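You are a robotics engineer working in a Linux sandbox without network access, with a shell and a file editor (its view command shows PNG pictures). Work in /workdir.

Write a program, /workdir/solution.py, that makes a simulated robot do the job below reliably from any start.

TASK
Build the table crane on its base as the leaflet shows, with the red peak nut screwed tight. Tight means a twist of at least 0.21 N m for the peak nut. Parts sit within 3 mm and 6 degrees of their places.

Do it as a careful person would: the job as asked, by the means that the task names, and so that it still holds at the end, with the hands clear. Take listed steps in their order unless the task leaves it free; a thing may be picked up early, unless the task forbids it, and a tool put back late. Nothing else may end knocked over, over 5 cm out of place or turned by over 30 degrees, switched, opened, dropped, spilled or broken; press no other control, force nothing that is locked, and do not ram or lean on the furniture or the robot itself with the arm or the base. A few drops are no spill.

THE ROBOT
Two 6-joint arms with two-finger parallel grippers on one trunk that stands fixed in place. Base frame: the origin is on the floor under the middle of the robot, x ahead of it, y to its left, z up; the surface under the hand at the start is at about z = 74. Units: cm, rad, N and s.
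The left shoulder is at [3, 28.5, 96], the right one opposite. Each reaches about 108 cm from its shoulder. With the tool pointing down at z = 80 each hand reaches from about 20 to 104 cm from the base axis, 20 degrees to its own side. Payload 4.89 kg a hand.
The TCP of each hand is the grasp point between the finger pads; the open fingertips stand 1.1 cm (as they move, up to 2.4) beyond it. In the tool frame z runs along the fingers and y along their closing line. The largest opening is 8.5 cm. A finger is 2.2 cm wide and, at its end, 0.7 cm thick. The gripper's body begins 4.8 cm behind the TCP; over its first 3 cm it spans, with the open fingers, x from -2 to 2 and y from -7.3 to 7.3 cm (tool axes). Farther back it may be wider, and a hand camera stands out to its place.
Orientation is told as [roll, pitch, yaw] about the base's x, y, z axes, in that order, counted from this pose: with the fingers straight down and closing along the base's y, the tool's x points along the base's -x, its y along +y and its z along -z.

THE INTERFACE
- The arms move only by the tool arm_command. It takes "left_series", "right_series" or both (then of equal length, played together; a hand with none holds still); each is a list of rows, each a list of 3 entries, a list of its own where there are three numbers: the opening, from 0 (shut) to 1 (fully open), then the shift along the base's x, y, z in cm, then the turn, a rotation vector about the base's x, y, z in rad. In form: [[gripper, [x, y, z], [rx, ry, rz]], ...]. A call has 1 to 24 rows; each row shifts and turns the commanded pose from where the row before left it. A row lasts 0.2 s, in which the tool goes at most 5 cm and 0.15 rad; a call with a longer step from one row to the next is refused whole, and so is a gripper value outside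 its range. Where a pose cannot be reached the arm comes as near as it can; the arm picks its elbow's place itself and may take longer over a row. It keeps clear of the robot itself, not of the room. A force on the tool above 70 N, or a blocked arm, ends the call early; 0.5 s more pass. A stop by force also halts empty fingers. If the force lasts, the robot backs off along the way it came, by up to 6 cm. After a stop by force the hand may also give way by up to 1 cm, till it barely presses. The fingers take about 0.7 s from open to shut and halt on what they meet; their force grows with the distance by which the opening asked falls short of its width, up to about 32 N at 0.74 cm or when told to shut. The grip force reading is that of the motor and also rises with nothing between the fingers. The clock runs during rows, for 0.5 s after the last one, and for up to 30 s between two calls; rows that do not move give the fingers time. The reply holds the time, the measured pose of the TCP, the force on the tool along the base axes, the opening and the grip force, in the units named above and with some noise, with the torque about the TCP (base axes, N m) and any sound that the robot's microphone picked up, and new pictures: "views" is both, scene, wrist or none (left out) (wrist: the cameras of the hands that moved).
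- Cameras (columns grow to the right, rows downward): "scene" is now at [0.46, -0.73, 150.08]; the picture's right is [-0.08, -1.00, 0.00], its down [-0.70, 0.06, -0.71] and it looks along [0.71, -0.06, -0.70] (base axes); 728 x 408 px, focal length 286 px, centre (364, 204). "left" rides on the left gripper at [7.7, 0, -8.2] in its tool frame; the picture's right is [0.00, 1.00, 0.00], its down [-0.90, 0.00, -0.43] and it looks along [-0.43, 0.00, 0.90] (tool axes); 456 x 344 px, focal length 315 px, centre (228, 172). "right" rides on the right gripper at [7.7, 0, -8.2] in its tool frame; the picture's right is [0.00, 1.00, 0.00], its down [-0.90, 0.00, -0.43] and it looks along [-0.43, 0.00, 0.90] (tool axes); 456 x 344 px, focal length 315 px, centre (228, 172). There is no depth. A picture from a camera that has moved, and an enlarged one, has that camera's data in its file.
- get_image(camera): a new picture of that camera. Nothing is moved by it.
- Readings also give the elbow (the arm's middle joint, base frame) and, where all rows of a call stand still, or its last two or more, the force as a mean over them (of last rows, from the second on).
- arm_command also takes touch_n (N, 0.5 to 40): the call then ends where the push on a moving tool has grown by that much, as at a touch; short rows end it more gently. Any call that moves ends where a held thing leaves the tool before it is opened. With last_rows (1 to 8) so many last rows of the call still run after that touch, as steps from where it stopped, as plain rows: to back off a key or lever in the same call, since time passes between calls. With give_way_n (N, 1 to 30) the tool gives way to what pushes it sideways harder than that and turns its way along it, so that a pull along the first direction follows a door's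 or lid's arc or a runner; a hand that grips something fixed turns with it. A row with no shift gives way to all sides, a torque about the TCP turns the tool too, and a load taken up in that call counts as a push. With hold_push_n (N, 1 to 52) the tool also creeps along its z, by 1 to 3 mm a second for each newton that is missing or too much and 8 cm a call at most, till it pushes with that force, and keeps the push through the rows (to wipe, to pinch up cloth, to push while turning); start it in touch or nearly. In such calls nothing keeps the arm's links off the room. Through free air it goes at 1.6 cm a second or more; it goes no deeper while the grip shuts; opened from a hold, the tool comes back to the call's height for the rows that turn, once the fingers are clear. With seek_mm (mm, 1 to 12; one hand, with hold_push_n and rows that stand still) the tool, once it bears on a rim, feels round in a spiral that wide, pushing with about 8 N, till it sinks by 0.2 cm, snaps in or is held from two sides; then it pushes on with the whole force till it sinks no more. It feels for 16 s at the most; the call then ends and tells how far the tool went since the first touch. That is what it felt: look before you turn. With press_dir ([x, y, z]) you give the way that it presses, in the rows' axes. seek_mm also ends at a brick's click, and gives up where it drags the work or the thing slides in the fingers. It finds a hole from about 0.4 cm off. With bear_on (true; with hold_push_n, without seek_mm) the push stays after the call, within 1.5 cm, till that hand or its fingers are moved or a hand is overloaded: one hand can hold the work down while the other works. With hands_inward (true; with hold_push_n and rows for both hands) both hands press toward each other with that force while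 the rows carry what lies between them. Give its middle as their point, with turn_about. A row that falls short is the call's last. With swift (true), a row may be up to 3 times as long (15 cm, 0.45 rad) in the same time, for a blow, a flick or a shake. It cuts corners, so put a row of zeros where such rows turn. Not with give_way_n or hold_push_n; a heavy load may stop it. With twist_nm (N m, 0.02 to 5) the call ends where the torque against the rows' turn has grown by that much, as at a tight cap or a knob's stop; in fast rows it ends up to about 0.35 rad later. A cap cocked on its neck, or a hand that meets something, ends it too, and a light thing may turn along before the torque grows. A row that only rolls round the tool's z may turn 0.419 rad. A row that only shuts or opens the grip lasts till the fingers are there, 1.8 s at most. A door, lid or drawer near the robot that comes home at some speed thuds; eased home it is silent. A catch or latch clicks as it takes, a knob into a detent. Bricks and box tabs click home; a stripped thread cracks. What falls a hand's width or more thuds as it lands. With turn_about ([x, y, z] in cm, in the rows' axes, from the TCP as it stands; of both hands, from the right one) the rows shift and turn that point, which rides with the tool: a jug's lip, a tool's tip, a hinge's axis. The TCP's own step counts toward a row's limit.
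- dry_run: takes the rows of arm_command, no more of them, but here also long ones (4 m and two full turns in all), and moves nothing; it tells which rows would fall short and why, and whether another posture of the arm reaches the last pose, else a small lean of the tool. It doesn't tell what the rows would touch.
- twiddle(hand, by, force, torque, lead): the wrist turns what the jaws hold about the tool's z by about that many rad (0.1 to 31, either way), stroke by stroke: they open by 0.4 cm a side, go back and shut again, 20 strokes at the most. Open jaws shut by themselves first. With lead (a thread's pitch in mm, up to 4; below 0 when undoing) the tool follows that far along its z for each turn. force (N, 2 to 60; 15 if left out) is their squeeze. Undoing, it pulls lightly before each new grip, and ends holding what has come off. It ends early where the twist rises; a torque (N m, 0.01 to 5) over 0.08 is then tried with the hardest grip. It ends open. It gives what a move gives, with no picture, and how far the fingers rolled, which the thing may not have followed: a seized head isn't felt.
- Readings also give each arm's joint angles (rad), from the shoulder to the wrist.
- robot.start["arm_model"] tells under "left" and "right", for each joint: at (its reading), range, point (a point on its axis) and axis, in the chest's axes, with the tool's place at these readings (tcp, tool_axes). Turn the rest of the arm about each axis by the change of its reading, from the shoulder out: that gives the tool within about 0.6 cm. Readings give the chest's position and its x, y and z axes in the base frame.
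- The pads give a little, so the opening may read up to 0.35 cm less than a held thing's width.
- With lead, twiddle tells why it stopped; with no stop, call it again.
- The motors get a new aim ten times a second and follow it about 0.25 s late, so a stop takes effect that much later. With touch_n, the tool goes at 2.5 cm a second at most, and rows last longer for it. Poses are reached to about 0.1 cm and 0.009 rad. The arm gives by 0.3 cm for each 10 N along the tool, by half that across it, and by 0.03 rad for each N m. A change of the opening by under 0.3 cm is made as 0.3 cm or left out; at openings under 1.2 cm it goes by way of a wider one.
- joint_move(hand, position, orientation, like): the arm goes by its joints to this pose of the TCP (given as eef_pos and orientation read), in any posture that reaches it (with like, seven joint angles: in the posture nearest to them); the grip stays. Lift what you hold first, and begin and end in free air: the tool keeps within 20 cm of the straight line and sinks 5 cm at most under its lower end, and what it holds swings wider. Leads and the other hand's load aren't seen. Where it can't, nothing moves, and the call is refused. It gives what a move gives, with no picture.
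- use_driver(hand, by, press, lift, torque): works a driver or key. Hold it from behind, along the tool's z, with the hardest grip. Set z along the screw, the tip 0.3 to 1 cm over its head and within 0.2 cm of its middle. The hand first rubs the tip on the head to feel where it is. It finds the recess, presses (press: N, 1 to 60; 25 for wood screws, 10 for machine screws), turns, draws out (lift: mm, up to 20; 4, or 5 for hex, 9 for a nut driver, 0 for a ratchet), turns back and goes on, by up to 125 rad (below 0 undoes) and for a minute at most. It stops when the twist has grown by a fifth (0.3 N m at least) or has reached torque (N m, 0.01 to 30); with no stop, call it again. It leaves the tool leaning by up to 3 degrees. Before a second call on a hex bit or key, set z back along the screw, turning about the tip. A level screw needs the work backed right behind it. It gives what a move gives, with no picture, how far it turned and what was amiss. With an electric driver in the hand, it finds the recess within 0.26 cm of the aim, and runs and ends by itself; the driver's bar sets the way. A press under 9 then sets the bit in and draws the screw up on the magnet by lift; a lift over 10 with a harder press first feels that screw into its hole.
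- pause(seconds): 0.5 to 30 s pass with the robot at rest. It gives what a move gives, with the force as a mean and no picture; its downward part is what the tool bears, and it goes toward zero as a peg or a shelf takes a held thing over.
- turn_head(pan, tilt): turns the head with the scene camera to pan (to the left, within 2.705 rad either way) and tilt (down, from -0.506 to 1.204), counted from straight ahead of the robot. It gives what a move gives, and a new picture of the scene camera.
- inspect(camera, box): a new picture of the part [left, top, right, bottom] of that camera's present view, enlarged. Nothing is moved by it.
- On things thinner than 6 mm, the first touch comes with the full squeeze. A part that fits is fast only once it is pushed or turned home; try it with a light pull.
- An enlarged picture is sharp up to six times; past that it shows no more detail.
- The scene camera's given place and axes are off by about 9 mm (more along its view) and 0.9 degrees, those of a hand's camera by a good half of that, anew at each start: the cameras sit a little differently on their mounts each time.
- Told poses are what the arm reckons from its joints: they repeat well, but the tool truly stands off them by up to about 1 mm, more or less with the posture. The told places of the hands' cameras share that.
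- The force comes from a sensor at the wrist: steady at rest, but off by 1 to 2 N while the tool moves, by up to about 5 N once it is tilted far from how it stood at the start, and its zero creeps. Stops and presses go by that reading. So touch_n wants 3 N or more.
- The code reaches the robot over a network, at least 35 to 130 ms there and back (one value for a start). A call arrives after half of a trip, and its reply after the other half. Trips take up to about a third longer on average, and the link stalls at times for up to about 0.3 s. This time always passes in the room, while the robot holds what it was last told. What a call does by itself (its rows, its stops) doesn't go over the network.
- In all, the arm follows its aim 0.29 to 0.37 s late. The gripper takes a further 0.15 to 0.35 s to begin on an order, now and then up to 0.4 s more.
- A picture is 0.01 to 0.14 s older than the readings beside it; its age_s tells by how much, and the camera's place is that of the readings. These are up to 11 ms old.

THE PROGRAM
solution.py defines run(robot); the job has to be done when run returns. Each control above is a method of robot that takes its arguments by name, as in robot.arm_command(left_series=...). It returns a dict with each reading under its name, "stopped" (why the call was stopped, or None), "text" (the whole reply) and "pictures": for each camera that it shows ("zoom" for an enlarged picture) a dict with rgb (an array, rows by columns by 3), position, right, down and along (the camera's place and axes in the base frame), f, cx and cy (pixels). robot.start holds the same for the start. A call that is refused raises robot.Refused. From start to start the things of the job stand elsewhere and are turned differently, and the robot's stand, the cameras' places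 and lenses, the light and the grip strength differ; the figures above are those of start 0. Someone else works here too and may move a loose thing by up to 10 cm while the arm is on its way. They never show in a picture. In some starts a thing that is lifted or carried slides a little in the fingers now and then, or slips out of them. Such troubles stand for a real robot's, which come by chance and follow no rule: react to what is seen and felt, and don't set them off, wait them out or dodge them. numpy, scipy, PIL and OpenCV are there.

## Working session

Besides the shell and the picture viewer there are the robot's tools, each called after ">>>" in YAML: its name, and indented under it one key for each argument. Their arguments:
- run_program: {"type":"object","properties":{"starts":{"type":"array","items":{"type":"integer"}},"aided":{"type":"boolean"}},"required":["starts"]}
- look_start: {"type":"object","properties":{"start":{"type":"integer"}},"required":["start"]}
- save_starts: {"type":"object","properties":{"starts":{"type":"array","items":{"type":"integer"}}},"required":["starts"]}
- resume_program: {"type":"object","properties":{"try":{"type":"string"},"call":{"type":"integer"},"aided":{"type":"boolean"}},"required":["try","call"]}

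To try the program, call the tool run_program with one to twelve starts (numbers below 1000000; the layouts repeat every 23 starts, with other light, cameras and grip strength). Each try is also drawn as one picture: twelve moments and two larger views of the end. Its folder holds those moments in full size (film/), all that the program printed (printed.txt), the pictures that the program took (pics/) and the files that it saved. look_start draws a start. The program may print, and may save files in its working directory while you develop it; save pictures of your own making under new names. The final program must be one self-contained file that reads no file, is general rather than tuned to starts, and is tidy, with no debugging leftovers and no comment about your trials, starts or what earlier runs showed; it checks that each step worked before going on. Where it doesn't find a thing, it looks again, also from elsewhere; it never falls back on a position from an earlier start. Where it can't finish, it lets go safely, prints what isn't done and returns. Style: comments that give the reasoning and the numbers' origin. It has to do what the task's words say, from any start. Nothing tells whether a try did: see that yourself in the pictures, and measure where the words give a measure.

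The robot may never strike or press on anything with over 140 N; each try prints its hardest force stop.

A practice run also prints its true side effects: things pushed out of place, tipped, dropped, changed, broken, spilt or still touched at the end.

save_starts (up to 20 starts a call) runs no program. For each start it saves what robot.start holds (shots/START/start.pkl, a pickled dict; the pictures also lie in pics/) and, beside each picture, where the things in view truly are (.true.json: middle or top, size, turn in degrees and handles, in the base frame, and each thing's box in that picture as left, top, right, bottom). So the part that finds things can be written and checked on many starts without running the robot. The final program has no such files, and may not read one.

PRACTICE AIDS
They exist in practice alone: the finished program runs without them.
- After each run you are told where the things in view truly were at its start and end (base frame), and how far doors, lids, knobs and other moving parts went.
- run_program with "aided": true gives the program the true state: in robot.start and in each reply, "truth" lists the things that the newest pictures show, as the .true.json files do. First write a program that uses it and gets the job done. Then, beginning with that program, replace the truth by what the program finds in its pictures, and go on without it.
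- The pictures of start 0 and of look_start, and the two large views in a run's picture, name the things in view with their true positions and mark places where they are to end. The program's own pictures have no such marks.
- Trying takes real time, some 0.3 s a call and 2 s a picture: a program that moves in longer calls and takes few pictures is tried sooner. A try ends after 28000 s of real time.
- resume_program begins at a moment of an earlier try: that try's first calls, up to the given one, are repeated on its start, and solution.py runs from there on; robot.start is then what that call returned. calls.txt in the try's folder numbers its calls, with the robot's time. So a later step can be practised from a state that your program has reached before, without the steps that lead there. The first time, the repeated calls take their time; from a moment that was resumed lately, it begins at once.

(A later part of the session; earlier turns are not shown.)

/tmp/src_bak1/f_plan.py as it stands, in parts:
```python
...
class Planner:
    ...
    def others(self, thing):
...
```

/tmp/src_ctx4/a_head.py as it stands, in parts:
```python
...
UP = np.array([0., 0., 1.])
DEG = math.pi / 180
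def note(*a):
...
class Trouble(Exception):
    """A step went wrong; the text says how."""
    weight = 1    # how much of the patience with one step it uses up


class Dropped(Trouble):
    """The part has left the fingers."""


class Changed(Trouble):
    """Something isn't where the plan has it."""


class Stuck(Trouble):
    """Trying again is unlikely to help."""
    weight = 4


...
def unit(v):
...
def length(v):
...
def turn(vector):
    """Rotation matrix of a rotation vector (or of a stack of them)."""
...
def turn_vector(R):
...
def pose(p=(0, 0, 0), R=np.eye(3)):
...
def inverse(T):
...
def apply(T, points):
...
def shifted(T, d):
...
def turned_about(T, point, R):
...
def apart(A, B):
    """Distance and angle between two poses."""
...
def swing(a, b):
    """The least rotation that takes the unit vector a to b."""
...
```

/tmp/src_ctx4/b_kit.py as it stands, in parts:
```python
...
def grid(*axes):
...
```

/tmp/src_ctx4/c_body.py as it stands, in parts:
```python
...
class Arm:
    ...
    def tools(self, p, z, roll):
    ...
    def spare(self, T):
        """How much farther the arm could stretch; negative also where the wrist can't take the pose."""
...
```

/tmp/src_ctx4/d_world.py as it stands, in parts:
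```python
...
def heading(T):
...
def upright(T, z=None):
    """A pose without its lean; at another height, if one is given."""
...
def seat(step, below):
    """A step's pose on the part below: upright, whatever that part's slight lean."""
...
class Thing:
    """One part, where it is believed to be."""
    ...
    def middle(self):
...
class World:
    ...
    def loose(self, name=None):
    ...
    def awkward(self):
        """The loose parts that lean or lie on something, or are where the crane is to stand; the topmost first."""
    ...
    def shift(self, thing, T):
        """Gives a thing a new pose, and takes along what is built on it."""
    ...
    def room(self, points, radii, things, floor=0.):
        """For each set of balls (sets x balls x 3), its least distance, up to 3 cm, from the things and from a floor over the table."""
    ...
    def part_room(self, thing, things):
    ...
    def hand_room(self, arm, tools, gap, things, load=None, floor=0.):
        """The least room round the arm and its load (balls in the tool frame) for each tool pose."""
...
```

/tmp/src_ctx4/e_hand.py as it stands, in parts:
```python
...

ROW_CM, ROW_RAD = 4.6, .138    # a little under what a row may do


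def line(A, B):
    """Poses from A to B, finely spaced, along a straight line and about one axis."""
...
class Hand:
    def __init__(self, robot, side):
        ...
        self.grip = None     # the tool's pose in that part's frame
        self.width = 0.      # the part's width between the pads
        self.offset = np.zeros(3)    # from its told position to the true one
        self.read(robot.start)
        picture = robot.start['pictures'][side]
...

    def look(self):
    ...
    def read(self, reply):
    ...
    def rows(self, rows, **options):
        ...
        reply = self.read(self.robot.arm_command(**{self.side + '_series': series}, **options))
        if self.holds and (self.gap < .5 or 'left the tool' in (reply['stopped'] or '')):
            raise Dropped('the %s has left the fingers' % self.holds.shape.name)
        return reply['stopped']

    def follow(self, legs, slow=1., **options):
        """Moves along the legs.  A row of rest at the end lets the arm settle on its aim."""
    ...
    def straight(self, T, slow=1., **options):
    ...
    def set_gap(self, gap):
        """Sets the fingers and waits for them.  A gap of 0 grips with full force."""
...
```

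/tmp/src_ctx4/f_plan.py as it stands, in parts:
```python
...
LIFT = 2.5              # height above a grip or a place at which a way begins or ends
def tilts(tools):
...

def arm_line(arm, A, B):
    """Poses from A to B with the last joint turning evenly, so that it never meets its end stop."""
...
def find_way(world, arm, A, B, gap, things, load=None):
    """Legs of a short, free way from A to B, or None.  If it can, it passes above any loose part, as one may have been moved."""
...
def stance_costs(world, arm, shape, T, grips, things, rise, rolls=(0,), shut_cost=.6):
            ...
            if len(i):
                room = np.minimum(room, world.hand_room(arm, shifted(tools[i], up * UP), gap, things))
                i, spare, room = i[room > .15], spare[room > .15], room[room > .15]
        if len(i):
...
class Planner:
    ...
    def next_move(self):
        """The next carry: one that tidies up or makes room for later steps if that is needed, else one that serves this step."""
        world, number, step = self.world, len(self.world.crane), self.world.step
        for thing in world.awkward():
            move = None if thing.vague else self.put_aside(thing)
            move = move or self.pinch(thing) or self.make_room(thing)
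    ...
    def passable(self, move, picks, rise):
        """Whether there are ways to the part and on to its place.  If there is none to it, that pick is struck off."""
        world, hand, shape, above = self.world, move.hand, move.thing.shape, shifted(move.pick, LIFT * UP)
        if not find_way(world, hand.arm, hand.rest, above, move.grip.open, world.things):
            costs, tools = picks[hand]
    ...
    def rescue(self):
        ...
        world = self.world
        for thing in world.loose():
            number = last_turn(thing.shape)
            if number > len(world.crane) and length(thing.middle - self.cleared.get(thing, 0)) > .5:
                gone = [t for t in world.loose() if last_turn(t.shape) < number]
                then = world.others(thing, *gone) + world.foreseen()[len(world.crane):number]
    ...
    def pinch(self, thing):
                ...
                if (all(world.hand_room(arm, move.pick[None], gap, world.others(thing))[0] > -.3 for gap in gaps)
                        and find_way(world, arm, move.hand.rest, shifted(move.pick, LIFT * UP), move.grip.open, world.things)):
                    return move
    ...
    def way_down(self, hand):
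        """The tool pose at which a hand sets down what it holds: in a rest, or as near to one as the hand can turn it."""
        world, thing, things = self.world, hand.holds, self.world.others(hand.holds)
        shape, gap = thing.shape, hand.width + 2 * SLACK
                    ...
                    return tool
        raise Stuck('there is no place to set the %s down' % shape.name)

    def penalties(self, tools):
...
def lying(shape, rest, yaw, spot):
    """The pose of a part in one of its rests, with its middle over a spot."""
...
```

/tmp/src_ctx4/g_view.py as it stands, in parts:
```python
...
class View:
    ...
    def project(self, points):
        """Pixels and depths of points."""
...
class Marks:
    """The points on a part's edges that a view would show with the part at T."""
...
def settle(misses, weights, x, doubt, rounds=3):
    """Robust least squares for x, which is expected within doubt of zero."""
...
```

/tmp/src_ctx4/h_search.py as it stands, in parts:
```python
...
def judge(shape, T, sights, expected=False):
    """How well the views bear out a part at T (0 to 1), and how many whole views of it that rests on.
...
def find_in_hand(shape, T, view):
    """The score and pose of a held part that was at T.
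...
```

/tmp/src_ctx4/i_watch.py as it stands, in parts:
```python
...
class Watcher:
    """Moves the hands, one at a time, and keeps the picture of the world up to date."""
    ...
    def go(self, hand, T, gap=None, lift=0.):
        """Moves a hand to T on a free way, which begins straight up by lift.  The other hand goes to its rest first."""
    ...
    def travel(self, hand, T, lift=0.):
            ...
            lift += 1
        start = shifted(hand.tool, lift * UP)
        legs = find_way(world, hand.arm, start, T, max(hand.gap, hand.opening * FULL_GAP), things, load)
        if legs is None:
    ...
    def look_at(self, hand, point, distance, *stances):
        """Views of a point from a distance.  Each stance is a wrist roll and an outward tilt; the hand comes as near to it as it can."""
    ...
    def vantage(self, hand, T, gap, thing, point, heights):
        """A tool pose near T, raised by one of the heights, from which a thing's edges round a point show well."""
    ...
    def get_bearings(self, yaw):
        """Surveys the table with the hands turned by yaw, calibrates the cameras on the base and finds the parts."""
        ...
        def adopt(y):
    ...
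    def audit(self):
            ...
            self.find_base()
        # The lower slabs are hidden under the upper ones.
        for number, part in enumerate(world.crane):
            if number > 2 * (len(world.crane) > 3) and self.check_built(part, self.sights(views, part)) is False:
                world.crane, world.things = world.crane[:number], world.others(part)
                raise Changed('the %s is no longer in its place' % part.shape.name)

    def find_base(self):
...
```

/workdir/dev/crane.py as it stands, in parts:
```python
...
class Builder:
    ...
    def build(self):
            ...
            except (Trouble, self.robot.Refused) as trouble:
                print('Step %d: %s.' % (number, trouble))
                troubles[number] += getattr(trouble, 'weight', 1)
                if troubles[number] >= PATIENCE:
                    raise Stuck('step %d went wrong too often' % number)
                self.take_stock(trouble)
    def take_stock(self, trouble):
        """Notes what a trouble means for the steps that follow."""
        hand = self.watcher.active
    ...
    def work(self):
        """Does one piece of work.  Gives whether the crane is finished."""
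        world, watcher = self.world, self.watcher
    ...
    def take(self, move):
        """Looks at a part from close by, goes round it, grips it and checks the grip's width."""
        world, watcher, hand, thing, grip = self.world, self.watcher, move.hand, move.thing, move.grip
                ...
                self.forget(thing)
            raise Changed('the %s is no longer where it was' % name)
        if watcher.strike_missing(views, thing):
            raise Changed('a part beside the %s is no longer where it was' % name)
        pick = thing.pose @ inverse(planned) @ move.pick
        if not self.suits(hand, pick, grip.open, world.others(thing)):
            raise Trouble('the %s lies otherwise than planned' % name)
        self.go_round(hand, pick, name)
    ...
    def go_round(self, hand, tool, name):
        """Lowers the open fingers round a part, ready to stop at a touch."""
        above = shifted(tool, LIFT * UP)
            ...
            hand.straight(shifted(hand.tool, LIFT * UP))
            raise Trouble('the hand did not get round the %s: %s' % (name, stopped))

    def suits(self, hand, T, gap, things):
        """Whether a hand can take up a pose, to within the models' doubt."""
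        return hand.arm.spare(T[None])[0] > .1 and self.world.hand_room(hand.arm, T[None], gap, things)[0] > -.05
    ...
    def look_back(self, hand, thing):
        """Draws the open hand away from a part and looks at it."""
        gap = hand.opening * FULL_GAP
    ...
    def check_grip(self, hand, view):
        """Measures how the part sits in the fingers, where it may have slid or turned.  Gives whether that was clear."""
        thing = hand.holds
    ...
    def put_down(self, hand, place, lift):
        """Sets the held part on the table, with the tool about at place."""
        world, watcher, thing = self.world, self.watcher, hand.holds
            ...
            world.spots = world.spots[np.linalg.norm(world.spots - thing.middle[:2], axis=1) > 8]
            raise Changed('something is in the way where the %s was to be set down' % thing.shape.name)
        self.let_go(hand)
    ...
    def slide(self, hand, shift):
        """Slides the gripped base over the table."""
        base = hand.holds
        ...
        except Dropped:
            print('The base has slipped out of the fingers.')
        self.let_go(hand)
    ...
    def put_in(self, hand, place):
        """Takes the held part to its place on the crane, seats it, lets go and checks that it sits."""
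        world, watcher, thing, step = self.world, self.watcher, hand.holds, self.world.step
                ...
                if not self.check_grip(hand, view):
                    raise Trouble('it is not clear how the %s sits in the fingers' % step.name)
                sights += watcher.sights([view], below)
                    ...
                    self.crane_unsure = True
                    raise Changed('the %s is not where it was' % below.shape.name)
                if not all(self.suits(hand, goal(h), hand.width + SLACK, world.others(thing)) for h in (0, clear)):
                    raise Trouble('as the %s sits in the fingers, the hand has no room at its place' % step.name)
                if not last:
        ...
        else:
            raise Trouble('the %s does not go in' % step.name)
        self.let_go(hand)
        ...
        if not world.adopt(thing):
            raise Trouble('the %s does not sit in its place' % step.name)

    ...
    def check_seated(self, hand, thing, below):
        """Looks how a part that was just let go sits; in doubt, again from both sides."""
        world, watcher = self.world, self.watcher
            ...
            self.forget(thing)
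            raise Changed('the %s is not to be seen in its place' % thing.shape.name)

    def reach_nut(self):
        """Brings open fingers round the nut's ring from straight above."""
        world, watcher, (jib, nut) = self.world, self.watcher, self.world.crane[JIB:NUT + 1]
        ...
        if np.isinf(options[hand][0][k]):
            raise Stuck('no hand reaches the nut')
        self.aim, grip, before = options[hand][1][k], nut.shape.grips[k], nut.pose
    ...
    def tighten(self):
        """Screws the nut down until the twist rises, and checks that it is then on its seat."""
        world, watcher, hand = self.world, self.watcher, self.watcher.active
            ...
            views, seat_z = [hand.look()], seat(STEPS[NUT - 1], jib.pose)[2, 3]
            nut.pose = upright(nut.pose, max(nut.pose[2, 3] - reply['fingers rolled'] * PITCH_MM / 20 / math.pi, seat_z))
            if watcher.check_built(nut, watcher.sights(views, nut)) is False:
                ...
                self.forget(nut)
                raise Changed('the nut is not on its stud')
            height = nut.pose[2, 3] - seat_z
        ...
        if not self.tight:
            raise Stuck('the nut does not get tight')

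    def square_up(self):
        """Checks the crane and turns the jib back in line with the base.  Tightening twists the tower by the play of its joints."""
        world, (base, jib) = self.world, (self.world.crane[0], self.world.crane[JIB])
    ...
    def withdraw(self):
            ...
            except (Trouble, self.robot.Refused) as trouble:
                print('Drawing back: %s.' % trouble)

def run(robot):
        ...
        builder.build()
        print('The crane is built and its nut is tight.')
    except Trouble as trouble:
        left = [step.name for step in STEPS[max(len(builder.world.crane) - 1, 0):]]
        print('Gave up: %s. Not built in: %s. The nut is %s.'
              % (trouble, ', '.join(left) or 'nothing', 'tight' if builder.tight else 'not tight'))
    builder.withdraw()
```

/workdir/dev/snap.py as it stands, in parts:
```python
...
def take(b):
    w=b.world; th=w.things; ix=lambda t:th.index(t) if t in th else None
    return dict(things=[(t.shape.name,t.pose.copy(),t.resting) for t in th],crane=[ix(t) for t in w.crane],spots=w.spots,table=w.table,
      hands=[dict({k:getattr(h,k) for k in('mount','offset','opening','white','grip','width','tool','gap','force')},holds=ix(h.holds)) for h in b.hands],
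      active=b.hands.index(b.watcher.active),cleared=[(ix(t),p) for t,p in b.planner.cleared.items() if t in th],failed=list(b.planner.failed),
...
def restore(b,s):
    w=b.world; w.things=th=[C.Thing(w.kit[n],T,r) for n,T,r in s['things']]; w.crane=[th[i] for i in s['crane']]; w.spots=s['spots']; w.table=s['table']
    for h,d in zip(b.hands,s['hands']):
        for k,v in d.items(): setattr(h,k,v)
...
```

```bash
cd /workdir; cat > src/j_build.py <<'EOF'
# ----------------------------------------------------------------- building

GENTLE = 30        # slows a straight move to 0.8 cm a second, so that a touch stops it within 0.2 cm
PITCH_MM = 1.25    # of the nut's thread, from how far it sinks in a turn
TORQUE = .27       # the task asks for 0.21 N m; the reading is off by up to 0.03
PATIENCE = 70      # the pieces of work and weighted troubles allowed for one step; picking up a fallen part takes about 5


class Builder:
    def __init__(self, robot):
        self.robot = robot
        self.hands = [Hand(robot, side) for side in ('left', 'right')]
        self.world = World(74.)
        self.watcher = Watcher(self.world, self.hands)
        self.planner = Planner(self.world, self.hands)
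        self.tight = False
        self.aim = np.eye(4)    # the tool pose at which a hand was last to take or seat a part
        self.unsure_at = None   # a point round which the table needs a new look
        self.crane_unsure = False

    def build(self):
        """Does the next thing that needs doing, until all is done or one step has taken too much."""
        world, effort = self.world, collections.Counter()
        while True:
            number = len(world.crane)
            if effort[number] > PATIENCE:
                raise Stuck('step %d went wrong too often' % number)
            if self.tight and number <= NUT:
                raise Stuck('the tower has fallen with the jib screwed on')
            try:
                if not number:
                    self.watcher.get_bearings(.4 * math.sin(effort[0]))
                    self.unsure_at = world.crane[0].middle if self.watcher.missing() else None
                elif self.work():
                    return
            except (Trouble, self.robot.Refused) as trouble:
                print('Step %d: %s.' % (number, trouble))
                effort[number] += getattr(trouble, 'weight', Trouble.weight)
                self.take_stock(trouble)
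            effort[number] += 1

    def take_stock(self, trouble):
        """Notes what a trouble means for the steps that follow."""
        tool = self.watcher.active.tool
        if isinstance(trouble, Dropped):
            self.forget(trouble.thing)
            # The hand stops up to 7 cm beyond where the part left it.
            self.crane_unsure = any(length((part.middle - self.unsure_at)[:2]) < part.shape.radius + 8 for part in self.world.crane[1:])
        elif not isinstance(trouble, Changed):
            self.planner.failed.append(self.aim)
        if self.unsure_at is None:
            self.unsure_at = (self.aim if apart(self.aim, tool)[0] < 15 else tool)[:3, 3]

    def forget(self, thing):
        self.unsure_at = thing.middle
        self.world.things = self.world.others(thing)

    def work(self):
        """Does one piece of work.  Gives whether the crane is finished."""
        world, watcher = self.world, self.watcher
        if watcher.active.holds:
            self.put_down(watcher.active, self.planner.way_down(watcher.active))
        elif self.crane_unsure:
            self.crane_unsure = False
            watcher.audit()
        elif self.unsure_at is not None:
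            point, self.unsure_at = self.unsure_at, None
            watcher.look_round(point)
        elif len(world.crane) > NUT and not self.tight:
            self.tighten()
            self.square_up()
        elif not world.step:
            self.square_up()
            return True
        elif not any(world.adopt(thing) for thing in world.loose()):
            self.carry(self.planner.next_move())
        return False

    def carry(self, move):
        note('move', move.hand.side, move.thing.shape.name, move.final, move.cost, move.grip.pitch / DEG, tilts(move.pick) / DEG, 'pinch' * (move.place is None))
        self.take(move)
        if move.thing is self.world.crane[0]:
            self.slide(move.hand, move.place[:3, 3] - move.pick[:3, 3])
        elif move.final:
            self.put_in(move.hand, move.place)
        elif move.place is not None:
            self.put_down(move.hand, move.place)

    def take(self, move):
        """Looks at a part from close by, goes round it, grips it and checks the grip's width."""
        world, watcher, hand, thing, grip = self.world, self.watcher, move.hand, move.thing, move.grip
        name, planned, self.aim = thing.shape.name, thing.pose, move.pick
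        watcher.go(hand, watcher.vantage(hand, move.pick, grip.open, thing, apply(move.pick, [[0, 0, 1]])[0], (6, 9)), grip.open)
        views = [hand.look()]
        if watcher.refit(thing, views) is False and not thing.vague:
            self.lose(thing)
            raise Changed('the %s is no longer where it was' % name)
        if watcher.strike_missing(views, thing):
            raise Changed('a part beside the %s is no longer where it was' % name)
        pick = thing.pose @ inverse(planned) @ move.pick
        if not self.suits(hand, pick, grip.open, world.others(thing)):
            raise Trouble('the %s lies otherwise than planned' % name)
        self.go_round(hand, pick, name)
        hand.set_gap(0)
        note('gap', hand.gap, grip.width)
        # The gap tells a part's width to within 0.06 cm; the cab's and the counterweights' sides differ by only 0.2.
        error = abs(hand.gap - grip.width)
        twins = [T for T in thing.pose @ thing.shape.lookalikes[1:]
                 if abs(np.ptp(apply(T, thing.shape.corners) @ pick[:3, 1]) - hand.gap) < error - .06]
        if hand.gap > EMPTY and (move.place is None or error < .35 and not (twins and error > .13)):
            hand.holds, hand.width, hand.origin = thing, hand.gap, hand.tool
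            hand.grip = inverse(thing.pose) @ hand.tool if move.place is None else grip.tool
            return
        hand.set_gap(max(grip.open, hand.gap + 2 * SLACK))
        hand.straight(backed(hand.tool, LIFT))
        if twins and error < .5:
            sights = watcher.sights(views, thing)
            thing.pose = world.lay(thing.shape, max(twins, key=lambda T: judge(thing.shape, T, sights)[0])).pose
        else:
            self.lose(thing)
        raise Trouble('the %s is not as wide between the fingers as it should be' % name)

    def lose(self, thing):
        """Has a part looked for anew."""
        if thing in self.world.crane:
            self.crane_unsure = True
        else:
            self.forget(thing)

    def go_round(self, hand, tool, name):
        """Lowers the open fingers round a part, ready to stop at a touch."""
        above = backed(tool, LIFT)
        way = find_way(self.world, hand.arm, hand.tool, above, hand.gap, self.world.things)
        # Feeling for a touch makes the hand slow, so a long way is gone without.
        if not way or len(way) > 1:
            self.watcher.go(hand, above)
            way = []
        stopped = hand.follow(way + [line(above if way else hand.tool, tool)], touch_n=5)
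        note('at pick', stopped, hand.tool[:3, 3] - tool[:3, 3])
        if apart(hand.tool, tool)[0] > .3:
            hand.straight(backed(hand.tool, LIFT))
            raise Trouble('the hand did not get round the %s: %s' % (name, stopped))

    def suits(self, hand, T, gap, things):
        """Whether a hand can take up a pose, to within the models' doubt."""
        return hand.arm.spare(T[None])[0] > .1 and self.world.hand_room(hand.arm, T[None], gap, things)[0] > -.05

    def let_go(self, hand):
        hand.holds = None
        hand.set_gap(hand.width + 2 * SLACK)

    def look_back(self, hand, thing):
        """Draws the open hand away from a part and looks at it."""
        gap = hand.opening * FULL_GAP
        self.watcher.go(hand, self.watcher.vantage(hand, hand.tool, gap, thing, thing.middle, (6, 9)), lift=LIFT)
        return hand.look()

    def check_grip(self, hand, view):
        """Measures how the part sits in the fingers, where it may have slid or turned.  Gives whether that was clear."""
        thing = hand.holds
        score, T = find_in_hand(thing.shape, thing.pose, view)
        change = inverse(hand.tool) @ T @ hand.grip
        note('in hand', thing.shape.name, score, change[:3, 3], turn_vector(change[:3, :3]) / DEG, hand.gap)
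        if score > GOOD:
            thing.pose, hand.grip = T, inverse(T) @ hand.tool
        return score > GOOD

    def put_down(self, hand, place):
        """Sets the held part on the table, with the tool about at place."""
        world, watcher, thing = self.world, self.watcher, hand.holds
        goal, self.aim = place @ inverse(hand.grip), place
        watcher.go(hand, shifted(place, LIFT * UP), lift=LIFT)
        view = hand.look()
        if watcher.strike_missing([view], thing):
            self.unsure_at = place[:3, 3]
        clear = self.check_grip(hand, view)
        # A part that has turned in the fingers is levelled again, as far as the hand has room.
        if self.suits(hand, goal @ hand.grip, hand.width + 2 * SLACK, world.others(thing)):
            place = goal @ hand.grip
            if sum(apart(hand.tool, shifted(place, LIFT * UP))) > .3:
                hand.straight(shifted(place, LIFT * UP))
        stopped = hand.straight(shifted(place, -.6 * UP), GENTLE / 1.5, touch_n=3)
        note('down', stopped, hand.tool[:3, 3] - place[:3, 3])
        if clear and thing.bottom > Thing(thing.shape, goal).bottom + .8:
            hand.straight(shifted(hand.tool, LIFT * UP))
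            world.spots = world.spots[np.linalg.norm(world.spots - thing.middle[:2], axis=1) > 8]
            raise Changed('something is in the way where the %s was to be set down' % thing.shape.name)
        self.let_go(hand)
        laid = world.lay(thing.shape, thing.pose)
        thing.pose, thing.resting, thing.vague = laid.pose, laid.resting, False
        if not watcher.refit(thing, [self.look_back(hand, thing)]) or not thing.resting:
            self.forget(thing)

    def slide(self, hand, shift):
        """Slides the gripped base over the table."""
        base = hand.holds
        try:
            hand.straight(shifted(hand.tool, shift), 8)
        except Dropped:
            print('The base has slipped out of the fingers.')
        self.let_go(hand)
        base.pose = upright(base.pose, self.world.table)
        self.crane_unsure = not self.watcher.check_built(base, self.watcher.sights([self.look_back(hand, base)], base))

    def put_in(self, hand, place):
        """Takes the held part to its place on the crane, seats it, lets go and checks that it sits."""
        world, watcher, thing, step = self.world, self.watcher, hand.holds, self.world.step
        below, clear, lift, self.aim = world.crane[step.on], step.depth + .7, LIFT, place
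        # Of the part's poses that are alike, the one that will match its seat is kept.
        hand.grip = inverse(world.place) @ place
        thing.pose = hand.tool @ inverse(hand.grip)

        def goal(height=0.):
            return shifted(world.place @ hand.grip, height * UP)

        # The chamfers take up about 0.15 cm; after two misses the hand feels round by that much.
        for aside in np.array([(0, 0, 0), (0, 0, 0), (1, 0, 0), (-1, 0, 0), (0, 1, 0), (0, -1, 0)]) * .14:
            above = watcher.vantage(hand, goal(clear - LIFT), hand.gap, below, world.place[:3, 3], (LIFT + 1, LIFT + 4))
            watcher.go(hand, above, lift=lift)
            sights, lift = [], 0
            for last in (False, True):
                view = hand.look()
                if not self.check_grip(hand, view):
                    raise Trouble('it is not clear how the %s sits in the fingers' % step.name)
                sights += watcher.sights([view], below)
                seen = watcher.check_built(below, sights)
                if seen is False or last and seen is None and below is world.crane[0]:
                    self.crane_unsure = True
                    raise Changed('the %s is not where it was' % below.shape.name)
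                if not all(self.suits(hand, goal(h), hand.width + SLACK, world.others(thing)) for h in (0, clear)):
                    raise Trouble('as the %s sits in the fingers, the hand has no room at its place' % step.name)
                if not last:
                    watcher.go(hand, goal(clear))
            tool = shifted(goal(), aside)
            hand.straight(shifted(tool, clear * UP))
            note('above', hand.tool[:3, 3] - tool[:3, 3])
            if self.push_in(hand, step, tool) if step.push else self.ease_in(hand, step, tool, view):
                break
            hand.straight(goal(clear), 4)
        else:
            raise Trouble('the %s does not go in' % step.name)
        self.let_go(hand)
        thing.pose = shifted(world.place, THREAD * UP * (step.name == 'nut'))
        if step.name != 'nut':
            self.check_seated(hand, thing, below)
        if not world.adopt(thing):
            raise Trouble('the %s does not sit in its place' % step.name)

    def push_in(self, hand, step, tool):
        """Lowers the held part until the tool is at this pose or meets the step's force.  Gives whether it went all the way."""
        # The arm gives by 0.3 cm for each 10 N, so it aims that much lower, and by 0.2 cm more for the doubt in height.
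        end = THREAD * (step.name == 'nut')
        stopped = hand.straight(shifted(tool, (end - .2 - .03 * step.push) * UP), GENTLE, touch_n=step.push)
        note('push', stopped, hand.tool[:3, 3] - tool[:3, 3], hand.force)
        return hand.tool[2, 3] - tool[2, 3] < end + SEATED

    def ease_in(self, hand, step, tool, view):
        """Lowers a part to just above its seat.  Gives whether it went in freely.

        Beside the tower's axis the tower would tip before the wrist felt a push.  So the part stops 0.35 cm past each
        point where it could catch, and the camera checks that the jib is still where the given view shows it.
        """
        jib = self.world.crane[JIB]

        def find_jib(T, view):
            sights = self.watcher.sights([view], jib)
            T = fit(jib.shape, T, sights, [.3, .3, .1, .02, .02, .03])
            return T, judge(jib.shape, T, sights, True)[0], Marks(sights[0], jib.shape, T)

        before, score, _ = find_jib(jib.pose, view)
        # The hook's swivel meets the hole 3.65 cm above the seat; all other rims are 0.8 to 1 cm above it.
        for height in (3.3, .45) if step.name == 'hook' else (.45,):
            stopped = hand.straight(shifted(tool, height * UP), GENTLE, touch_n=3)
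            _, new_score, marks = find_jib(before, hand.look())
            shifts = np.linalg.norm(marks.view.project(apply(before, marks.points))[0] - marks.pixels, axis=1) * marks.depths / marks.view.f
            note('ease', height, stopped, hand.tool[:3, 3] - tool[:3, 3], score, new_score, shifts @ marks.lengths / (marks.lengths.sum() + 1), marks.shown)
            # A part that slides in moves the jib by up to 0.1 cm.
            if stopped or marks.shown > .1 and (shifts @ marks.lengths > .16 * marks.lengths.sum() or new_score < score - .25):
                return False
        hand.straight(shifted(tool, .1 * UP), GENTLE, touch_n=3)
        return True

    def check_seated(self, hand, thing, below):
        """Looks how a part that was just let go sits; in doubt, again from both sides."""
        world, watcher = self.world, self.watcher
        views = [self.look_back(hand, thing)]
        for doubt, reaches in (([.1, .1, .3, .03, .03, .05], (.3, .15, .1)), (LEANING / 3, (1, .7, .5, .3, .15, .1))):
            watcher.check_built(below, watcher.sights(views, below))
            sights = watcher.sights(views, thing)
            T = fit(thing.shape, world.place, sights, doubt, reaches)
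            score, seen = judge(thing.shape, T, sights, True)
            change = inverse(world.place) @ T
            note('seated', thing.shape.name, score, seen, change[:3, 3], turn_vector(change[:3, :3]) / DEG)
            if len(views) > 1 or score > GOOD + .1 and length(change[:3, 3]) < SEATED:
                break
            views += watcher.look_at(hand, thing.middle, 22, (1.3, .3), (-1.3, .3))
        thing.pose, thing.resting = T, False
        if score < GOOD:
            self.forget(thing)
            self.crane_unsure = True
            raise Changed('the %s is not to be seen in its place' % thing.shape.name)

    def reach_nut(self):
        """Brings open fingers round the nut's ring from straight above."""
        world, watcher, (jib, nut) = self.world, self.watcher, self.world.crane[JIB:NUT + 1]
        options = self.planner.options(nut.shape, nut.pose, world.others(nut), LIFT, .01)
        own = np.array([grip.cost for grip in nut.shape.grips])
        hand = min(self.hands, key=lambda h: (options[h][0] + own).min() - (h is watcher.active))
        k = (options[hand][0] + own).argmin()
        if np.isinf(options[hand][0][k]):
            raise Stuck('no hand reaches the nut')
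        self.aim, grip, before = options[hand][1][k], nut.shape.grips[k], nut.pose
        watcher.go(hand, shifted(self.aim, 5 * UP), grip.open)
        if watcher.check_built(jib, watcher.sights([hand.look()], jib)) is False:
            self.crane_unsure = True
            raise Changed('the jib is not where it was')
        self.go_round(hand, shifted(self.aim, (nut.pose - before)[:3, 3] * [1, 1, 0]), 'nut')
        hand.width = grip.width
        return hand

    def tighten(self):
        """Screws the nut down until the twist rises, and checks that it is then on its seat."""
        world, watcher, hand = self.world, self.watcher, self.watcher.active
        jib, nut = world.crane[JIB:NUT + 1]
        if length(hand.tool[:3, 3] - nut.middle) > 2 or tilts(hand.tool) > 3 * DEG:
            hand = self.reach_nut()
        above_nut = hand.tool[2, 3] - nut.pose[2, 3]
        # The thread takes about 38 rad.  The wrist drifts as it twiddles, so it is centred again every 9 rad.
        for _ in range(7):
            hand.straight(pose(nut.pose[:3, 3] + above_nut * UP, swing(hand.tool[:3, 2], -UP) @ hand.tool[:3, :3]), 4)
            reply = hand.read(self.robot.twiddle(hand=hand.side, by=9., lead=PITCH_MM, torque=TORQUE))
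            hand.opening = hand.gap / FULL_GAP
            views, seat_z = [hand.look()], seat(STEPS[NUT - 1], jib.pose)[2, 3]
            nut.pose = upright(nut.pose, max(nut.pose[2, 3] - reply['fingers rolled'] * PITCH_MM / 20 / math.pi, seat_z))
            if watcher.check_built(nut, watcher.sights(views, nut)) is False:
                world.crane = world.crane[:NUT]
                self.forget(nut)
                raise Changed('the nut is not on its stud')
            height = nut.pose[2, 3] - seat_z
            note('twiddle', reply['stopped'], reply['fingers rolled'], height, reply[hand.side + '_torque'], hand.tool[:3, 3] - nut.pose[:3, 3])
            if 'torque' in (reply['stopped'] or ''):
                self.tight = height < SEATED
                if self.tight:
                    nut.pose = seat(STEPS[NUT - 1], jib.pose)
                    break
                # It binds above its seat, so it is eased by a quarter turn to let it settle.
                hand.read(self.robot.twiddle(hand=hand.side, by=-1.5))
        hand.straight(shifted(hand.tool, LIFT * UP))
        if not self.tight:
            raise Stuck('the nut does not get tight')

    def square_up(self):
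        """Checks the crane and turns the jib back in line with the base.  Tightening twists the tower by the play of its joints."""
        world, (base, jib) = self.world, (self.world.crane[0], self.world.crane[JIB])
        for last in (False, False, True):
            self.watcher.audit()
            twist = heading(inverse(base.pose) @ jib.pose)
            note('twist', twist / DEG, (inverse(base.pose) @ jib.pose)[:3, 3], turn_vector((inverse(base.pose) @ jib.pose)[:3, :3]) / DEG)
            # 0.9 degrees are under 3 mm at the jib's tip.
            if abs(twist) < .9 * DEG or last:
                return
            hand = self.reach_nut()
            hand.set_gap(0)
            # The twist limit is far under what would undo the nut.
            stopped = hand.straight(turned_about(hand.tool, jib.pose[:3, 3], turn(-twist * UP)), 8, twist_nm=.1)
            note('turned', stopped)
            self.let_go(hand)
            hand.straight(shifted(hand.tool, LIFT * UP))
            deck = world.crane[JIB - 1]
            world.shift(deck, turned_about(deck.pose, jib.pose[:3, 3], turn(-twist * UP)))

    def withdraw(self):
        """Sets down what is in the fingers, at worst where the hand is, and takes the hands away from the table."""
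        hand = self.watcher.active
        for last in (False, False, True):
            try:
                if hand.holds and last:
                    hand.straight(shifted(hand.tool, (self.world.table - hand.holds.bottom) * UP), 10, touch_n=3)
                    self.let_go(hand)
                elif hand.holds:
                    self.put_down(hand, self.planner.way_down(hand))
                self.watcher.go(hand, hand.rest, lift=LIFT)
                return
            except (Trouble, self.robot.Refused) as trouble:
                print('Drawing back: %s.' % trouble)


def run(robot):
    builder = Builder(robot)
    try:
        builder.build()
        print('The crane is built and its nut is tight.')
    except Trouble as trouble:
        left = [step.name for step in STEPS[max(len(builder.world.crane) - 1, 0):]]
        print('Gave up: %s. Not built in: %s. The nut is %s.'
              % (trouble, ', '.join(left) or 'nothing', 'tight' if builder.tight else 'not tight'))
    builder.withdraw()
EOF
./x.sh <<'EOF'
from ed import *
sub('a_head.py',
('''    weight = 1    # how much of the patience with one step it uses up


class Dropped(Trouble):
    """The part has left the fingers."""


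class Changed(Trouble):
    """Something isn't where the plan has it."""


class Stuck(Trouble):
    """Trying again is unlikely to help."""
    weight = 4
''','''    weight = 3    # how much of the patience with one step it uses up


class Changed(Trouble):
    """Something isn't where the plan has it."""
    weight = 1


class Dropped(Changed):
    def __init__(self, thing):
        super().__init__('the %s has left the fingers' % thing.shape.name)
        self.thing = thing


class Stuck(Trouble):
    """Trying again is unlikely to help."""
    weight = 15
'''))
sub('e_hand.py',
('''ROW_CM, ROW_RAD = 4.6, .138    # a little under what a row may do
''','''ROW_CM, ROW_RAD = 4.6, .138    # a little under what a row may do
EMPTY = .4                     # fingers that read less than this hold nothing
'''),
('''        self.width = 0.      # the part's width between the pads
''','''        self.width = 0.      # the part's width between the pads
        self.origin = None   # the tool pose at which the part was taken
'''),
('''        if self.holds and (self.gap < .5 or 'left the tool' in (reply['stopped'] or '')):
            raise Dropped('the %s has left the fingers' % self.holds.shape.name)
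''','''        if self.holds and (self.gap < EMPTY or 'left the tool' in (reply['stopped'] or '')):
            thing, self.holds = self.holds, None
            raise Dropped(thing)
'''))
sub('f_plan.py',
('''def arm_line(''','''def backed(tools, distance):
    """Open hands drawn back from a part: straight up, or along the pads where these are more than 15 degrees askew."""
    y = tools[..., :3, 1]
    return shifted(tools, distance * unit(UP - y * y[..., 2:] * (np.abs(y[..., 2:]) > .27)))


def arm_line('''),
('''world.hand_room(arm, shifted(tools[i], up * UP), gap, things))
''','''world.hand_room(arm, backed(tools[i], up), gap, things))
'''),
('''        world, hand, shape, above = self.world, move.hand, move.thing.shape, shifted(move.pick, LIFT * UP)
''','''        world, hand, shape, above = self.world, move.hand, move.thing.shape, backed(move.pick, LIFT)
'''),
('''move.hand.rest, shifted(move.pick, LIFT * UP), move.grip.open''','''move.hand.rest, backed(move.pick, LIFT), move.grip.open'''),
('''        raise Stuck('there is no place to set the %s down' % shape.name)
''','''        return hand.origin
'''),
('''        """The tool pose at which a hand sets down what it holds: in a rest, or as near to one as the hand can turn it."""
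''','''        """The tool pose at which a hand sets down what it holds: in a rest, as near to one as the hand can turn it, or as it was."""
'''),
('''        for thing in world.awkward():
''','''        for thing in world.loose():
            thing.vague |= sum(length(tool[:3, 3] - thing.middle) < 3 for tool in self.failed) > 2
        for thing in world.awkward():
'''),
)
sub('i_watch.py',
('''        start = shifted(hand.tool, lift * UP)
''','''        start = shifted(hand.tool, lift * UP) if hand.holds else backed(hand.tool, lift)
'''),
('''        # The lower slabs are hidden under the upper ones.
        for number, part in enumerate(world.crane):
            if number > 2 * (len(world.crane) > 3) and self.check_built(part, self.sights(views, part)) is False:
                world.crane, world.things = world.crane[:number], world.others(part)
                raise Changed('the %s is no longer in its place' % part.shape.name)
''','''        gone = []
        for number, (step, part) in enumerate(zip(STEPS, world.crane[1:]), 1):
            # The lower slabs are hidden under the upper ones.
            hidden = number < min(3, len(world.crane) - 2)
            if world.crane[step.on] in gone or not hidden and self.check_built(part, self.sights(views, part)) is False:
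                gone.append(part)
                world.things = world.others(part)
        if gone:
            world.crane = world.crane[:world.crane.index(gone[0])]
            raise Changed('the %s is no longer in its place' % gone[0].shape.name)
'''))
EOF
./build.sh; sed -i "s/things=\[(t.shape.name,t.pose.copy(),t.resting) for t in th\]/things=[(t.shape.name,t.pose.copy(),t.resting) for t in th],vague=[t.vague for t in th]/; s/'grip','width','tool'/'grip','width','origin','tool'/" dev/snap.py
python - <<'EOF'
p='/workdir/dev/snap.py'; s=open(p).read()
s=s.replace("    for h,d in zip(b.hands,s['hands']):","    for t,v in zip(th,s.get('vague',())): t.vague=v\n    for h,d in zip(b.hands,s['hands']):")
open(p,'w').write(s)
EOF
cd dev; (time python t8.py 0 1 2 3 4 5 6 7 8 9 > /tmp/a.txt 2>&1) 2>/tmp/ta.txt & (time python t8.py 10 11 12 13 14 15 16 17 18 19 > /tmp/b.txt 2>&1); wait; cat /tmp/a.txt /tmp/b.txt
```

```text
0 n=17 15s max 4: Lslab Lslab Lslab Lslab Lmast Rmast Rmast Rdeck Rjib(1.3 p40 t40) *Rnut(4.6 p100 t0)[ 81 -24]>[ 72 -28] *Rnut(1.7 p40 t60)[ 72 -28]>[ 72 -28] Rnut Rwinc Rcab Lhook(1.8 p30 t50) Lcoun Lcoun
1 n=18 19s max 6: Rslab Rslab Rslab Lslab *Rhook(1.2 p80 t0)[ 87 -23]>[64 14] Rmast Rmast Rmast Rdeck Rjib(1.6 p20 t21 r5) *Rnut(1.8 p40 t60)[ 77 -30]>[ 72 -30] Rnut Lwinc Rcab Rhook Lcoun *Lcoun[89  6]>[66  6] Rcoun
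2 n=19 17s max 3: Rslab Rslab Lslab Lslab Rmast Rmast Rmast Rdeck *Rjib[93 -6]>[62 36] Ljib *Rnut(1.8 p40 t60)[ 66 -36]>[ 66 -36] Rnut Rwinc Rcab *Rhook[ 92 -39]>[ 74 -44] Rhook Lcoun *Lcoun[100  16]>[68 24] Rcoun
3 n=16 15s max 3: Rslab Lslab Rslab Lslab Rmast Rmast Rmast Rdeck Ljib(2.1 p40 t40 r4) *Rnut(1.8 p40 t60)[ 66 -37]>[ 66 -36] Rnut Lwinc Rcab Lhook Lcoun Lcoun(3.0 p30 t30 r4)
4 n=17 12s max 2: Rslab Lslab Lslab Lslab *Rjib(1.5 p40 t40)[95  2]>[68 40] Lmast Lmast Rmast Rdeck Ljib *Rnut(2.5 p60 t40)[ 85 -39]>[ 74 -42] Rnut Rwinc Rcab Rhook Rcoun Rcoun
5 n=18 14s max 2: Lslab Lslab Rslab Lslab Rmast Rmast Rmast Rdeck Ljib *Lnut(4.7 p100 t0)[81  1]>[78 16] *Lnut(1.7 p40 t60)[78 16]>[78 16] Lnut Lwinc Rcab *Rhook[ 85 -19]>[ 68 -28] Rhook Lcoun Lcoun
6 n=18 19s max 4: Lslab Lslab Lslab Lslab Lmast Rmast Rmast Rdeck Ljib *Rnut(4.9 p100 t0)[86  3]>[ 62 -14] *Rnut(1.7 p40 t60)[ 62 -14]>[ 62 -14] Rnut Lwinc Rcab *Rhook(1.4 p100 t20)[ 75 -13]>[ 68 -22] Rhook Rcoun Lcoun
7 n=16 15s max 3: Rslab Lslab Rslab Lslab Rmast Rmast Rmast Rdeck Rjib *Lnut(1.8 p40 t60)[ 68 -20]>[ 66 -26] Rnut Lwinc Rcab Lhook Lcoun Lcoun
8 n=18 27s max 4: Rslab Lslab Lslab Lslab Rmast Rmast Rmast Ldeck Ljib *Rnut(4.8 p100 t0)[ 90 -13]>[ 66 -12] *Lnut(1.7 p40 t60)[ 66 -12]>[ 66 -12] Lnut Lwinc Lcab *Rhook(1.5 p90 t10)[ 95 -29]>[ 74 -34] Rhook(1.3 p40 t40) Lcoun Lcoun
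9 n=18 35s max 7: Lslab Rslab Rslab Lslab Rmast Rmast Rmast Rdeck *Ljib(1.4 p40 t40)[96  2]>[86 44] Ljib *Rnut(2.5 p60 t40)[ 99 -19]>[ 74 -38] Rnut Lwinc Rcab *Rhook[ 73 -14]>[ 68 -20] Rhook Lcoun Lcoun
10 n=20 18s max 3: *Lbase[89  6]>[86  9] Rslab Lslab Lslab Lslab Lmast Lmast Rmast Rdeck Rjib(3.0 p40 t41 r8) *Rnut(5.0 p110 t10)[ 92 -12]>[ 74 -12] *Rnut(2.0 p40 t60)[ 74 -12]>[ 74 -12] Lnut *Lwinc[94 28]>[72 24] Lwinc Rcab(1.2 p30 t30) *Rhook(1.5 p100 t20)[87 -8]>[ 74 -12] Lhook(1.2 p50 t30) Lcoun Rcoun
11 n=17 14s max 3: Lslab Lslab Rslab Rslab Rmast Rmast Rmast Rdeck Rjib *Rnut(4.6 p100 t0)[ 69 -40]>[ 66 -22] *Rnut(1.7 p40 t60)[ 66 -22]>[ 66 -22] Rnut Lwinc Rcab Rhook(1.3 p40 t40) Rcoun Rcoun
12 n=18 14s max 3: Rslab Lslab Rslab Lslab Lmast Rmast Rmast Rdeck Ljib *Rnut(4.6 p100 t0)[ 81 -35]>[ 74 -34] *Rnut(1.7 p40 t60)[ 74 -34]>[ 74 -34] Rnut Lwinc Rcab *Rhook[65  0]>[ 64 -16] Rhook Lcoun Rcoun
13 n=17 12s max 2: Lslab Lslab Lslab Lslab Rmast Rmast Rmast Rdeck *Ljib[94  7]>[62 44] Ljib *Rnut(1.9 p40 t60)[ 91 -38]>[ 76 -42] Rnut Lwinc(1.3 p30 t30) Rcab Rhook Lcoun Lcoun
14 n=16 14s max 3: Lslab Lslab Lslab Lslab Rmast Rmast Rmast Ldeck Ljib(2.6 p50 t50 r3) *Rnut(2.5 p60 t40)[ 68 -31]>[ 62 -30] Lnut Lwinc Rcab(1.2 p30 t30) Lhook Lcoun Lcoun
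15 n=18 18s max 6: Lslab Lslab Lslab Lslab *Rnut(4.9 p90 t10)[ 84 -11]>[ 70 -40] Rmast Lmast Rmast Rdeck *Ljib[94  3]>[90 44] Ljib *Rnut(2.4 p40 t60)[ 70 -40]>[ 70 -40] Rnut Lwinc Lcab Lhook Lcoun Lcoun
16 n=17 17s max 3: Lslab Lslab Lslab Lslab Rmast Rmast Rmast Ldeck Rjib *Rnut(2.1 p60 t40)[ 68 -26]>[ 68 -26] Rnut Rwinc Rcab *Rhook(1.6 p90 t10)[ 81 -21]>[ 68 -22] Rhook Lcoun Rcoun(2.9 p40 t40 r4)
17 n=16 19s max 3: Lslab Lslab Lslab Lslab(1.4 p0 t5 r5) Rmast Rmast Rmast Rdeck Rjib *Rnut(2.4 p60 t40)[ 76 -27]>[ 72 -34] Rnut Lwinc(1.7 p30 t30) Rcab Rhook Lcoun Lcoun(1.3 p20 t20)
18 n=18 31s max 7: Rslab Lslab Lslab Lslab *Lcoun[100  -2]>[78 16] *Rhook(6.4 p90 t18 r15)[ 99 -15]>[66 30] Rmast Rmast Rmast Rdeck Rjib *Rnut(2.1 p60 t40)[ 70 -35]>[ 70 -34] Rnut Rwinc(2.3 p50 t50) Rcab Lhook Rcoun Rcoun
19 n=17 26s max 8: Lslab Lslab Lslab Lslab Rmast Rmast Rmast Rdeck Rjib *Rnut(4.7 p110 t10)[ 88 -22]>[ 72 -28] *Rnut(1.7 p40 t60)[ 72 -28]>[ 72 -28] Rnut Lwinc Lcab Rhook Rcoun Lcoun
real	3m3.434s
user	2m45.095s
sys	0m2.599s
```

```bash
cd /workdir; grep -h " down " runs/01[14]*/notes.txt | cut -c1-110 | head -30; cat > dev/t12.py <<'EOF'
"""offline: the planner with a part in every rest: t12.py SEED kinds"""
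from vt import *
class FR: start=pickle.load(open('/workdir/shots/0/start.pkl','rb'))
H=[Hand(FR,h) for h in('left','right')]
def setup(lay,kind):
    w=truth.world(K,lay); w.spots=grid(np.arange(66,92,2.),np.arange(-44,45,2.))
    num=next(n for n,s in enumerate(STEPS,1) if s.name==kind)
    while len(w.crane)<num:
        t=w.loose(w.step.name)[0]; t.pose=w.place; w.crane.append(t)
    return w
def settle_rest(sh,T):
    d=-T[2,:3]; D=sh.downs.reshape(-1,3); k=(D@d).argmax(); R=swing(T[:3,:3]@D[k],-UP)
    T=turned_about(T,apply(T,sh.middle[None])[0],R); return shifted(T,(74-Thing(sh,T).bottom)*UP),math.acos(min(1,D[k]@d))/DEG
def sim(w,tag):
    P=Planner(w,H); o=[]; t0=time.time(); n0=len(w.crane); n=0; worst=0
    for t in w.loose(): P.cleared[t]=t.middle
    while len(w.crane)==n0:
        n+=1; t1=time.time()
        if n>7: o.append('LOOP'); break
        try: m=P.next_move()
        except Trouble as e: o.append('FAIL '+str(e)); break
        t=m.thing; nm=t.shape.name; h=m.hand; old=t.middle
        d='%s%s(%.1f t%.0f)'%(h.side[0].upper(),nm[:4],m.cost,tilts(m.pick)/DEG)
        if m.place is None:
            h.holds,h.grip,h.width,h.gap,h.tool,h.origin=t,inverse(t.pose)@m.pick,m.grip.width,m.grip.width,m.pick,m.pick
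            tool=P.way_down(h); h.holds=None; T=tool@inverse(h.grip); fall=Thing(t.shape,T).bottom-74
            t.pose,a=settle_rest(t.shape,T); t.resting=True; t.vague=False
            o.append('PINCH'+d+' w%.1f askew%.0f fall%.1f%s'%(m.grip.width,a,fall,' BACK'*(tool is h.origin)))
        else:
            t.pose=m.place@inverse(m.grip.tool); t.resting=True
            if m.final: w.crane.append(t); o.append(d)
            else: o.append('*'+d)
        worst=max(worst,time.time()-t1)
    print(tag,'%.0fs max %.0f:'%(time.time()-t0,worst),*o,flush=True)
if __name__=='__main__':
    rng=np.random.default_rng(int(sys.argv[1]))
    for kind in sys.argv[2:]:
        sh=K[kind]
        for r in range(len(sh.rests)):
            lay=int(rng.integers(20)); w=setup(lay,kind)
            for t in w.loose(kind)[1:]: w.things.remove(t)
            t=w.loose(kind)[0]
            for _ in range(500):
                T=lying(sh,sh.rests[r],rng.uniform(0,6.28),np.r_[rng.uniform(66,92),rng.uniform(-35,35),74])
                if w.part_room(Thing(sh,T),w.others(t))>0: break
            t.pose=T; sim(w,'%s rest%d lay%d %s'%(kind,r,lay,t.middle[:2].round()))
EOF
cd dev; python t12.py 1 slab mast deck nut > /tmp/a.txt 2>&1 & python t12.py 1 jib hook winch cab counterweight > /tmp/b.txt 2>&1; wait; cat /tmp/a.txt /tmp/b.txt
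```

```text
191   398 1464 down stopped in row 14 (right hand): the force on the [-0.01 0.03 -0.03]
201   420 1544 down stopped in row 14 (right hand): the force on the [0.09 0.04 0.02]
 98   184  669 down stopped in row 14 (right hand): the force on the [0.02 -0.04 0.00]
158   278 1061 down stopped in row 15 (right hand): the force on the [-0.01 0.03 0.02]
221   385 1486 down stopped in row 14 (left hand): the force on the  [0.13 -0.05 0.02]
301   521 2000 down stopped in row 13 (right hand): the force on the [0.03 0.05 0.00]
361   615 2349 down stopped in row 14 (right hand): the force on the [-0.06 -0.03 0.01]
423   714 2713 down stopped in row 15 (left hand): the force on the  [0.03 0.05 -0.02]
492   826 3088 down stopped in row 15 (right hand): the force on the [0.05 0.04 -0.03]
552   919 3419 down stopped in row 15 (right hand): the force on the [0.01 0.07 0.05]
100   216  702 down stopped in row 15 (right hand): the force on the [-0.01 0.04 -0.23]
111   244  790 down stopped in row 15 (left hand): the force on the  [0.04 -0.00 -0.06]
189   402 1370 down stopped in row 14 (right hand): the force on the [0.02 -0.02 -0.02]
253   674 2690 down stopped in row 14 (left hand): the force on the  [-0.06 0.07 -0.29]
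189   384 1330 down stopped in row 14 (right hand): the force on the [0.00 -0.02 -0.04]
200   411 1416 down stopped in row 14 (right hand): the force on the [0.09 -0.02 0.11]
292   749 3013 down stopped in row 15 (right hand): the force on the [0.02 0.01 -0.20]
166   336 1255 down stopped in row 14 (right hand): the force on the [-0.01 0.01 0.02]
slab rest0 lay9 [ 80. -33.] 8s max 8: Rslab(0.4 t0)
slab rest1 lay10 [ 80. -12.] 22s max 7: *Lbase(0.0 t10) *Rslab(7.1 t20) *Lslab(3.3 t40) Lslab(1.7 t50)
slab rest2 lay9 [ 78. -26.] 4s max 4: Rslab(1.9 t50)
mast rest0 lay15 [ 73. -24.] 1s max 1: Rmast(0.0 t0)
mast rest1 lay6 [82. 29.] 1s max 1: Lmast(1.1 t30)
mast rest2 lay19 [83. 25.] 2s max 1: *Lmast(2.3 t60) Lmast(1.0 t40)
deck rest0 lay4 [88.  1.] 0s max 0: Ldeck(0.2 t10)
deck rest1 lay11 [ 86. -25.] 3s max 2: PINCHRdeck(0.2 t50) w6.2 askew0 fall0.0 Rdeck(0.1 t0)
deck rest2 lay10 [ 86. -22.] 2s max 1: PINCHLdeck(0.7 t53) w2.5 askew0 fall0.0 *Rdeck(1.2 t12) Ldeck(0.8 t41)
deck rest3 lay16 [ 71. -29.] 0s max 0: Rdeck(1.6 t41)
deck rest4 lay4 [83. 21.] 9s max 6: PINCHLdeck(0.3 t25) w4.5 askew0 fall0.0 *Ldeck(5.0 t38) *Ldeck(1.3 t12) Ldeck(0.9 t41)
deck rest5 lay17 [84. 29.] 7s max 4: PINCHLdeck(0.4 t25) w5.5 askew0 fall0.0 *Ldeck(5.0 t48) *Ldeck(1.3 t12) Rdeck(0.7 t31)
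deck rest6 lay19 [ 83. -18.] 1s max 1: *Rdeck(1.6 t12) Rdeck(0.6 t31)
deck rest7 lay16 [72. 23.] 2s max 1: *Ldeck(3.4 t48) Rdeck(2.4 t62)
nut rest0 lay6 [70. -9.] 5s max 3: *Rnut(2.2 t40) Lnut(0.0 t0)
nut rest1 lay1 [ 84. -22.] 8s max 6: *Rnut(1.1 t20) Rnut(0.1 t0)
jib rest0 lay9 [77. 23.] 1s max 1: Ljib(0.2 t0)
jib rest1 lay10 [ 80. -33.] 5s max 5: PINCHRjib(0.5 t50) w4.5 askew0 fall0.0 Ljib(0.5 t10)
jib rest2 lay17 [75. 20.] 4s max 3: PINCHLjib(0.5 t50) w4.5 askew0 fall0.0 Ljib(0.4 t0)
jib rest3 lay15 [91. 16.] 10s max 3: PINCHLjib(4.0 t0) w3.0 askew40 fall0.2 PINCHRjib(3.9 t0) w3.0 askew40 fall0.2 PINCHRjib(3.9 t0) w3.0 askew40 fall0.2 PINCHRjib(3.9 t0) w3.0 askew40 fall0.2 PINCHRjib(3.9 t0) w3.0 askew40 fall0.2 PINCHRjib(3.9 t0) w3.0 askew40 fall0.2 PINCHRjib(3.9 t0) w3.0 askew40 fall0.2 LOOP
hook rest0 lay5 [70. 33.] 2s max 2: Lhook(1.1 t50)
hook rest1 lay10 [69.  9.] 11s max 9: PINCHRhook(0.5 t50) w2.5 askew20 fall0.1 Rhook(1.2 t30)
winch rest0 lay9 [ 90. -32.] 0s max 0: Rwinc(0.5 t10)
winch rest1 lay15 [ 78. -31.] 4s max 4: *Rwinc(2.6 t60) Rwinc(0.4 t20)
winch rest2 lay9 [ 81. -17.] 1s max 1: Rwinc(2.1 t43)
winch rest3 lay12 [70. 22.] 2s max 2: *Lwinc(3.2 t30) Lwinc(1.9 t53)
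cab rest0 lay1 [71. 21.] 1s max 1: Rcab(0.1 t10)
cab rest1 lay13 [68. 25.] 3s max 3: *Lcab(1.1 t40) Lcab(0.1 t0)
cab rest2 lay13 [ 78. -16.] 3s max 2: *Rcab(1.5 t0) Lcab(1.2 t40)
cab rest3 lay17 [83. 15.] 2s max 2: *Lcab(2.5 t40) Rcab(1.1 t40)
counterweight rest0 lay8 [ 91. -24.] 0s max 0: Rcoun(0.8 t20)
counterweight rest1 lay16 [89. -5.] 4s max 4: *Rcoun(3.2 t0) Rcoun(2.1 t30)
counterweight rest2 lay11 [84. 29.] 2s max 2: *Lcoun(1.6 t40) Lcoun(0.2 t0)
```

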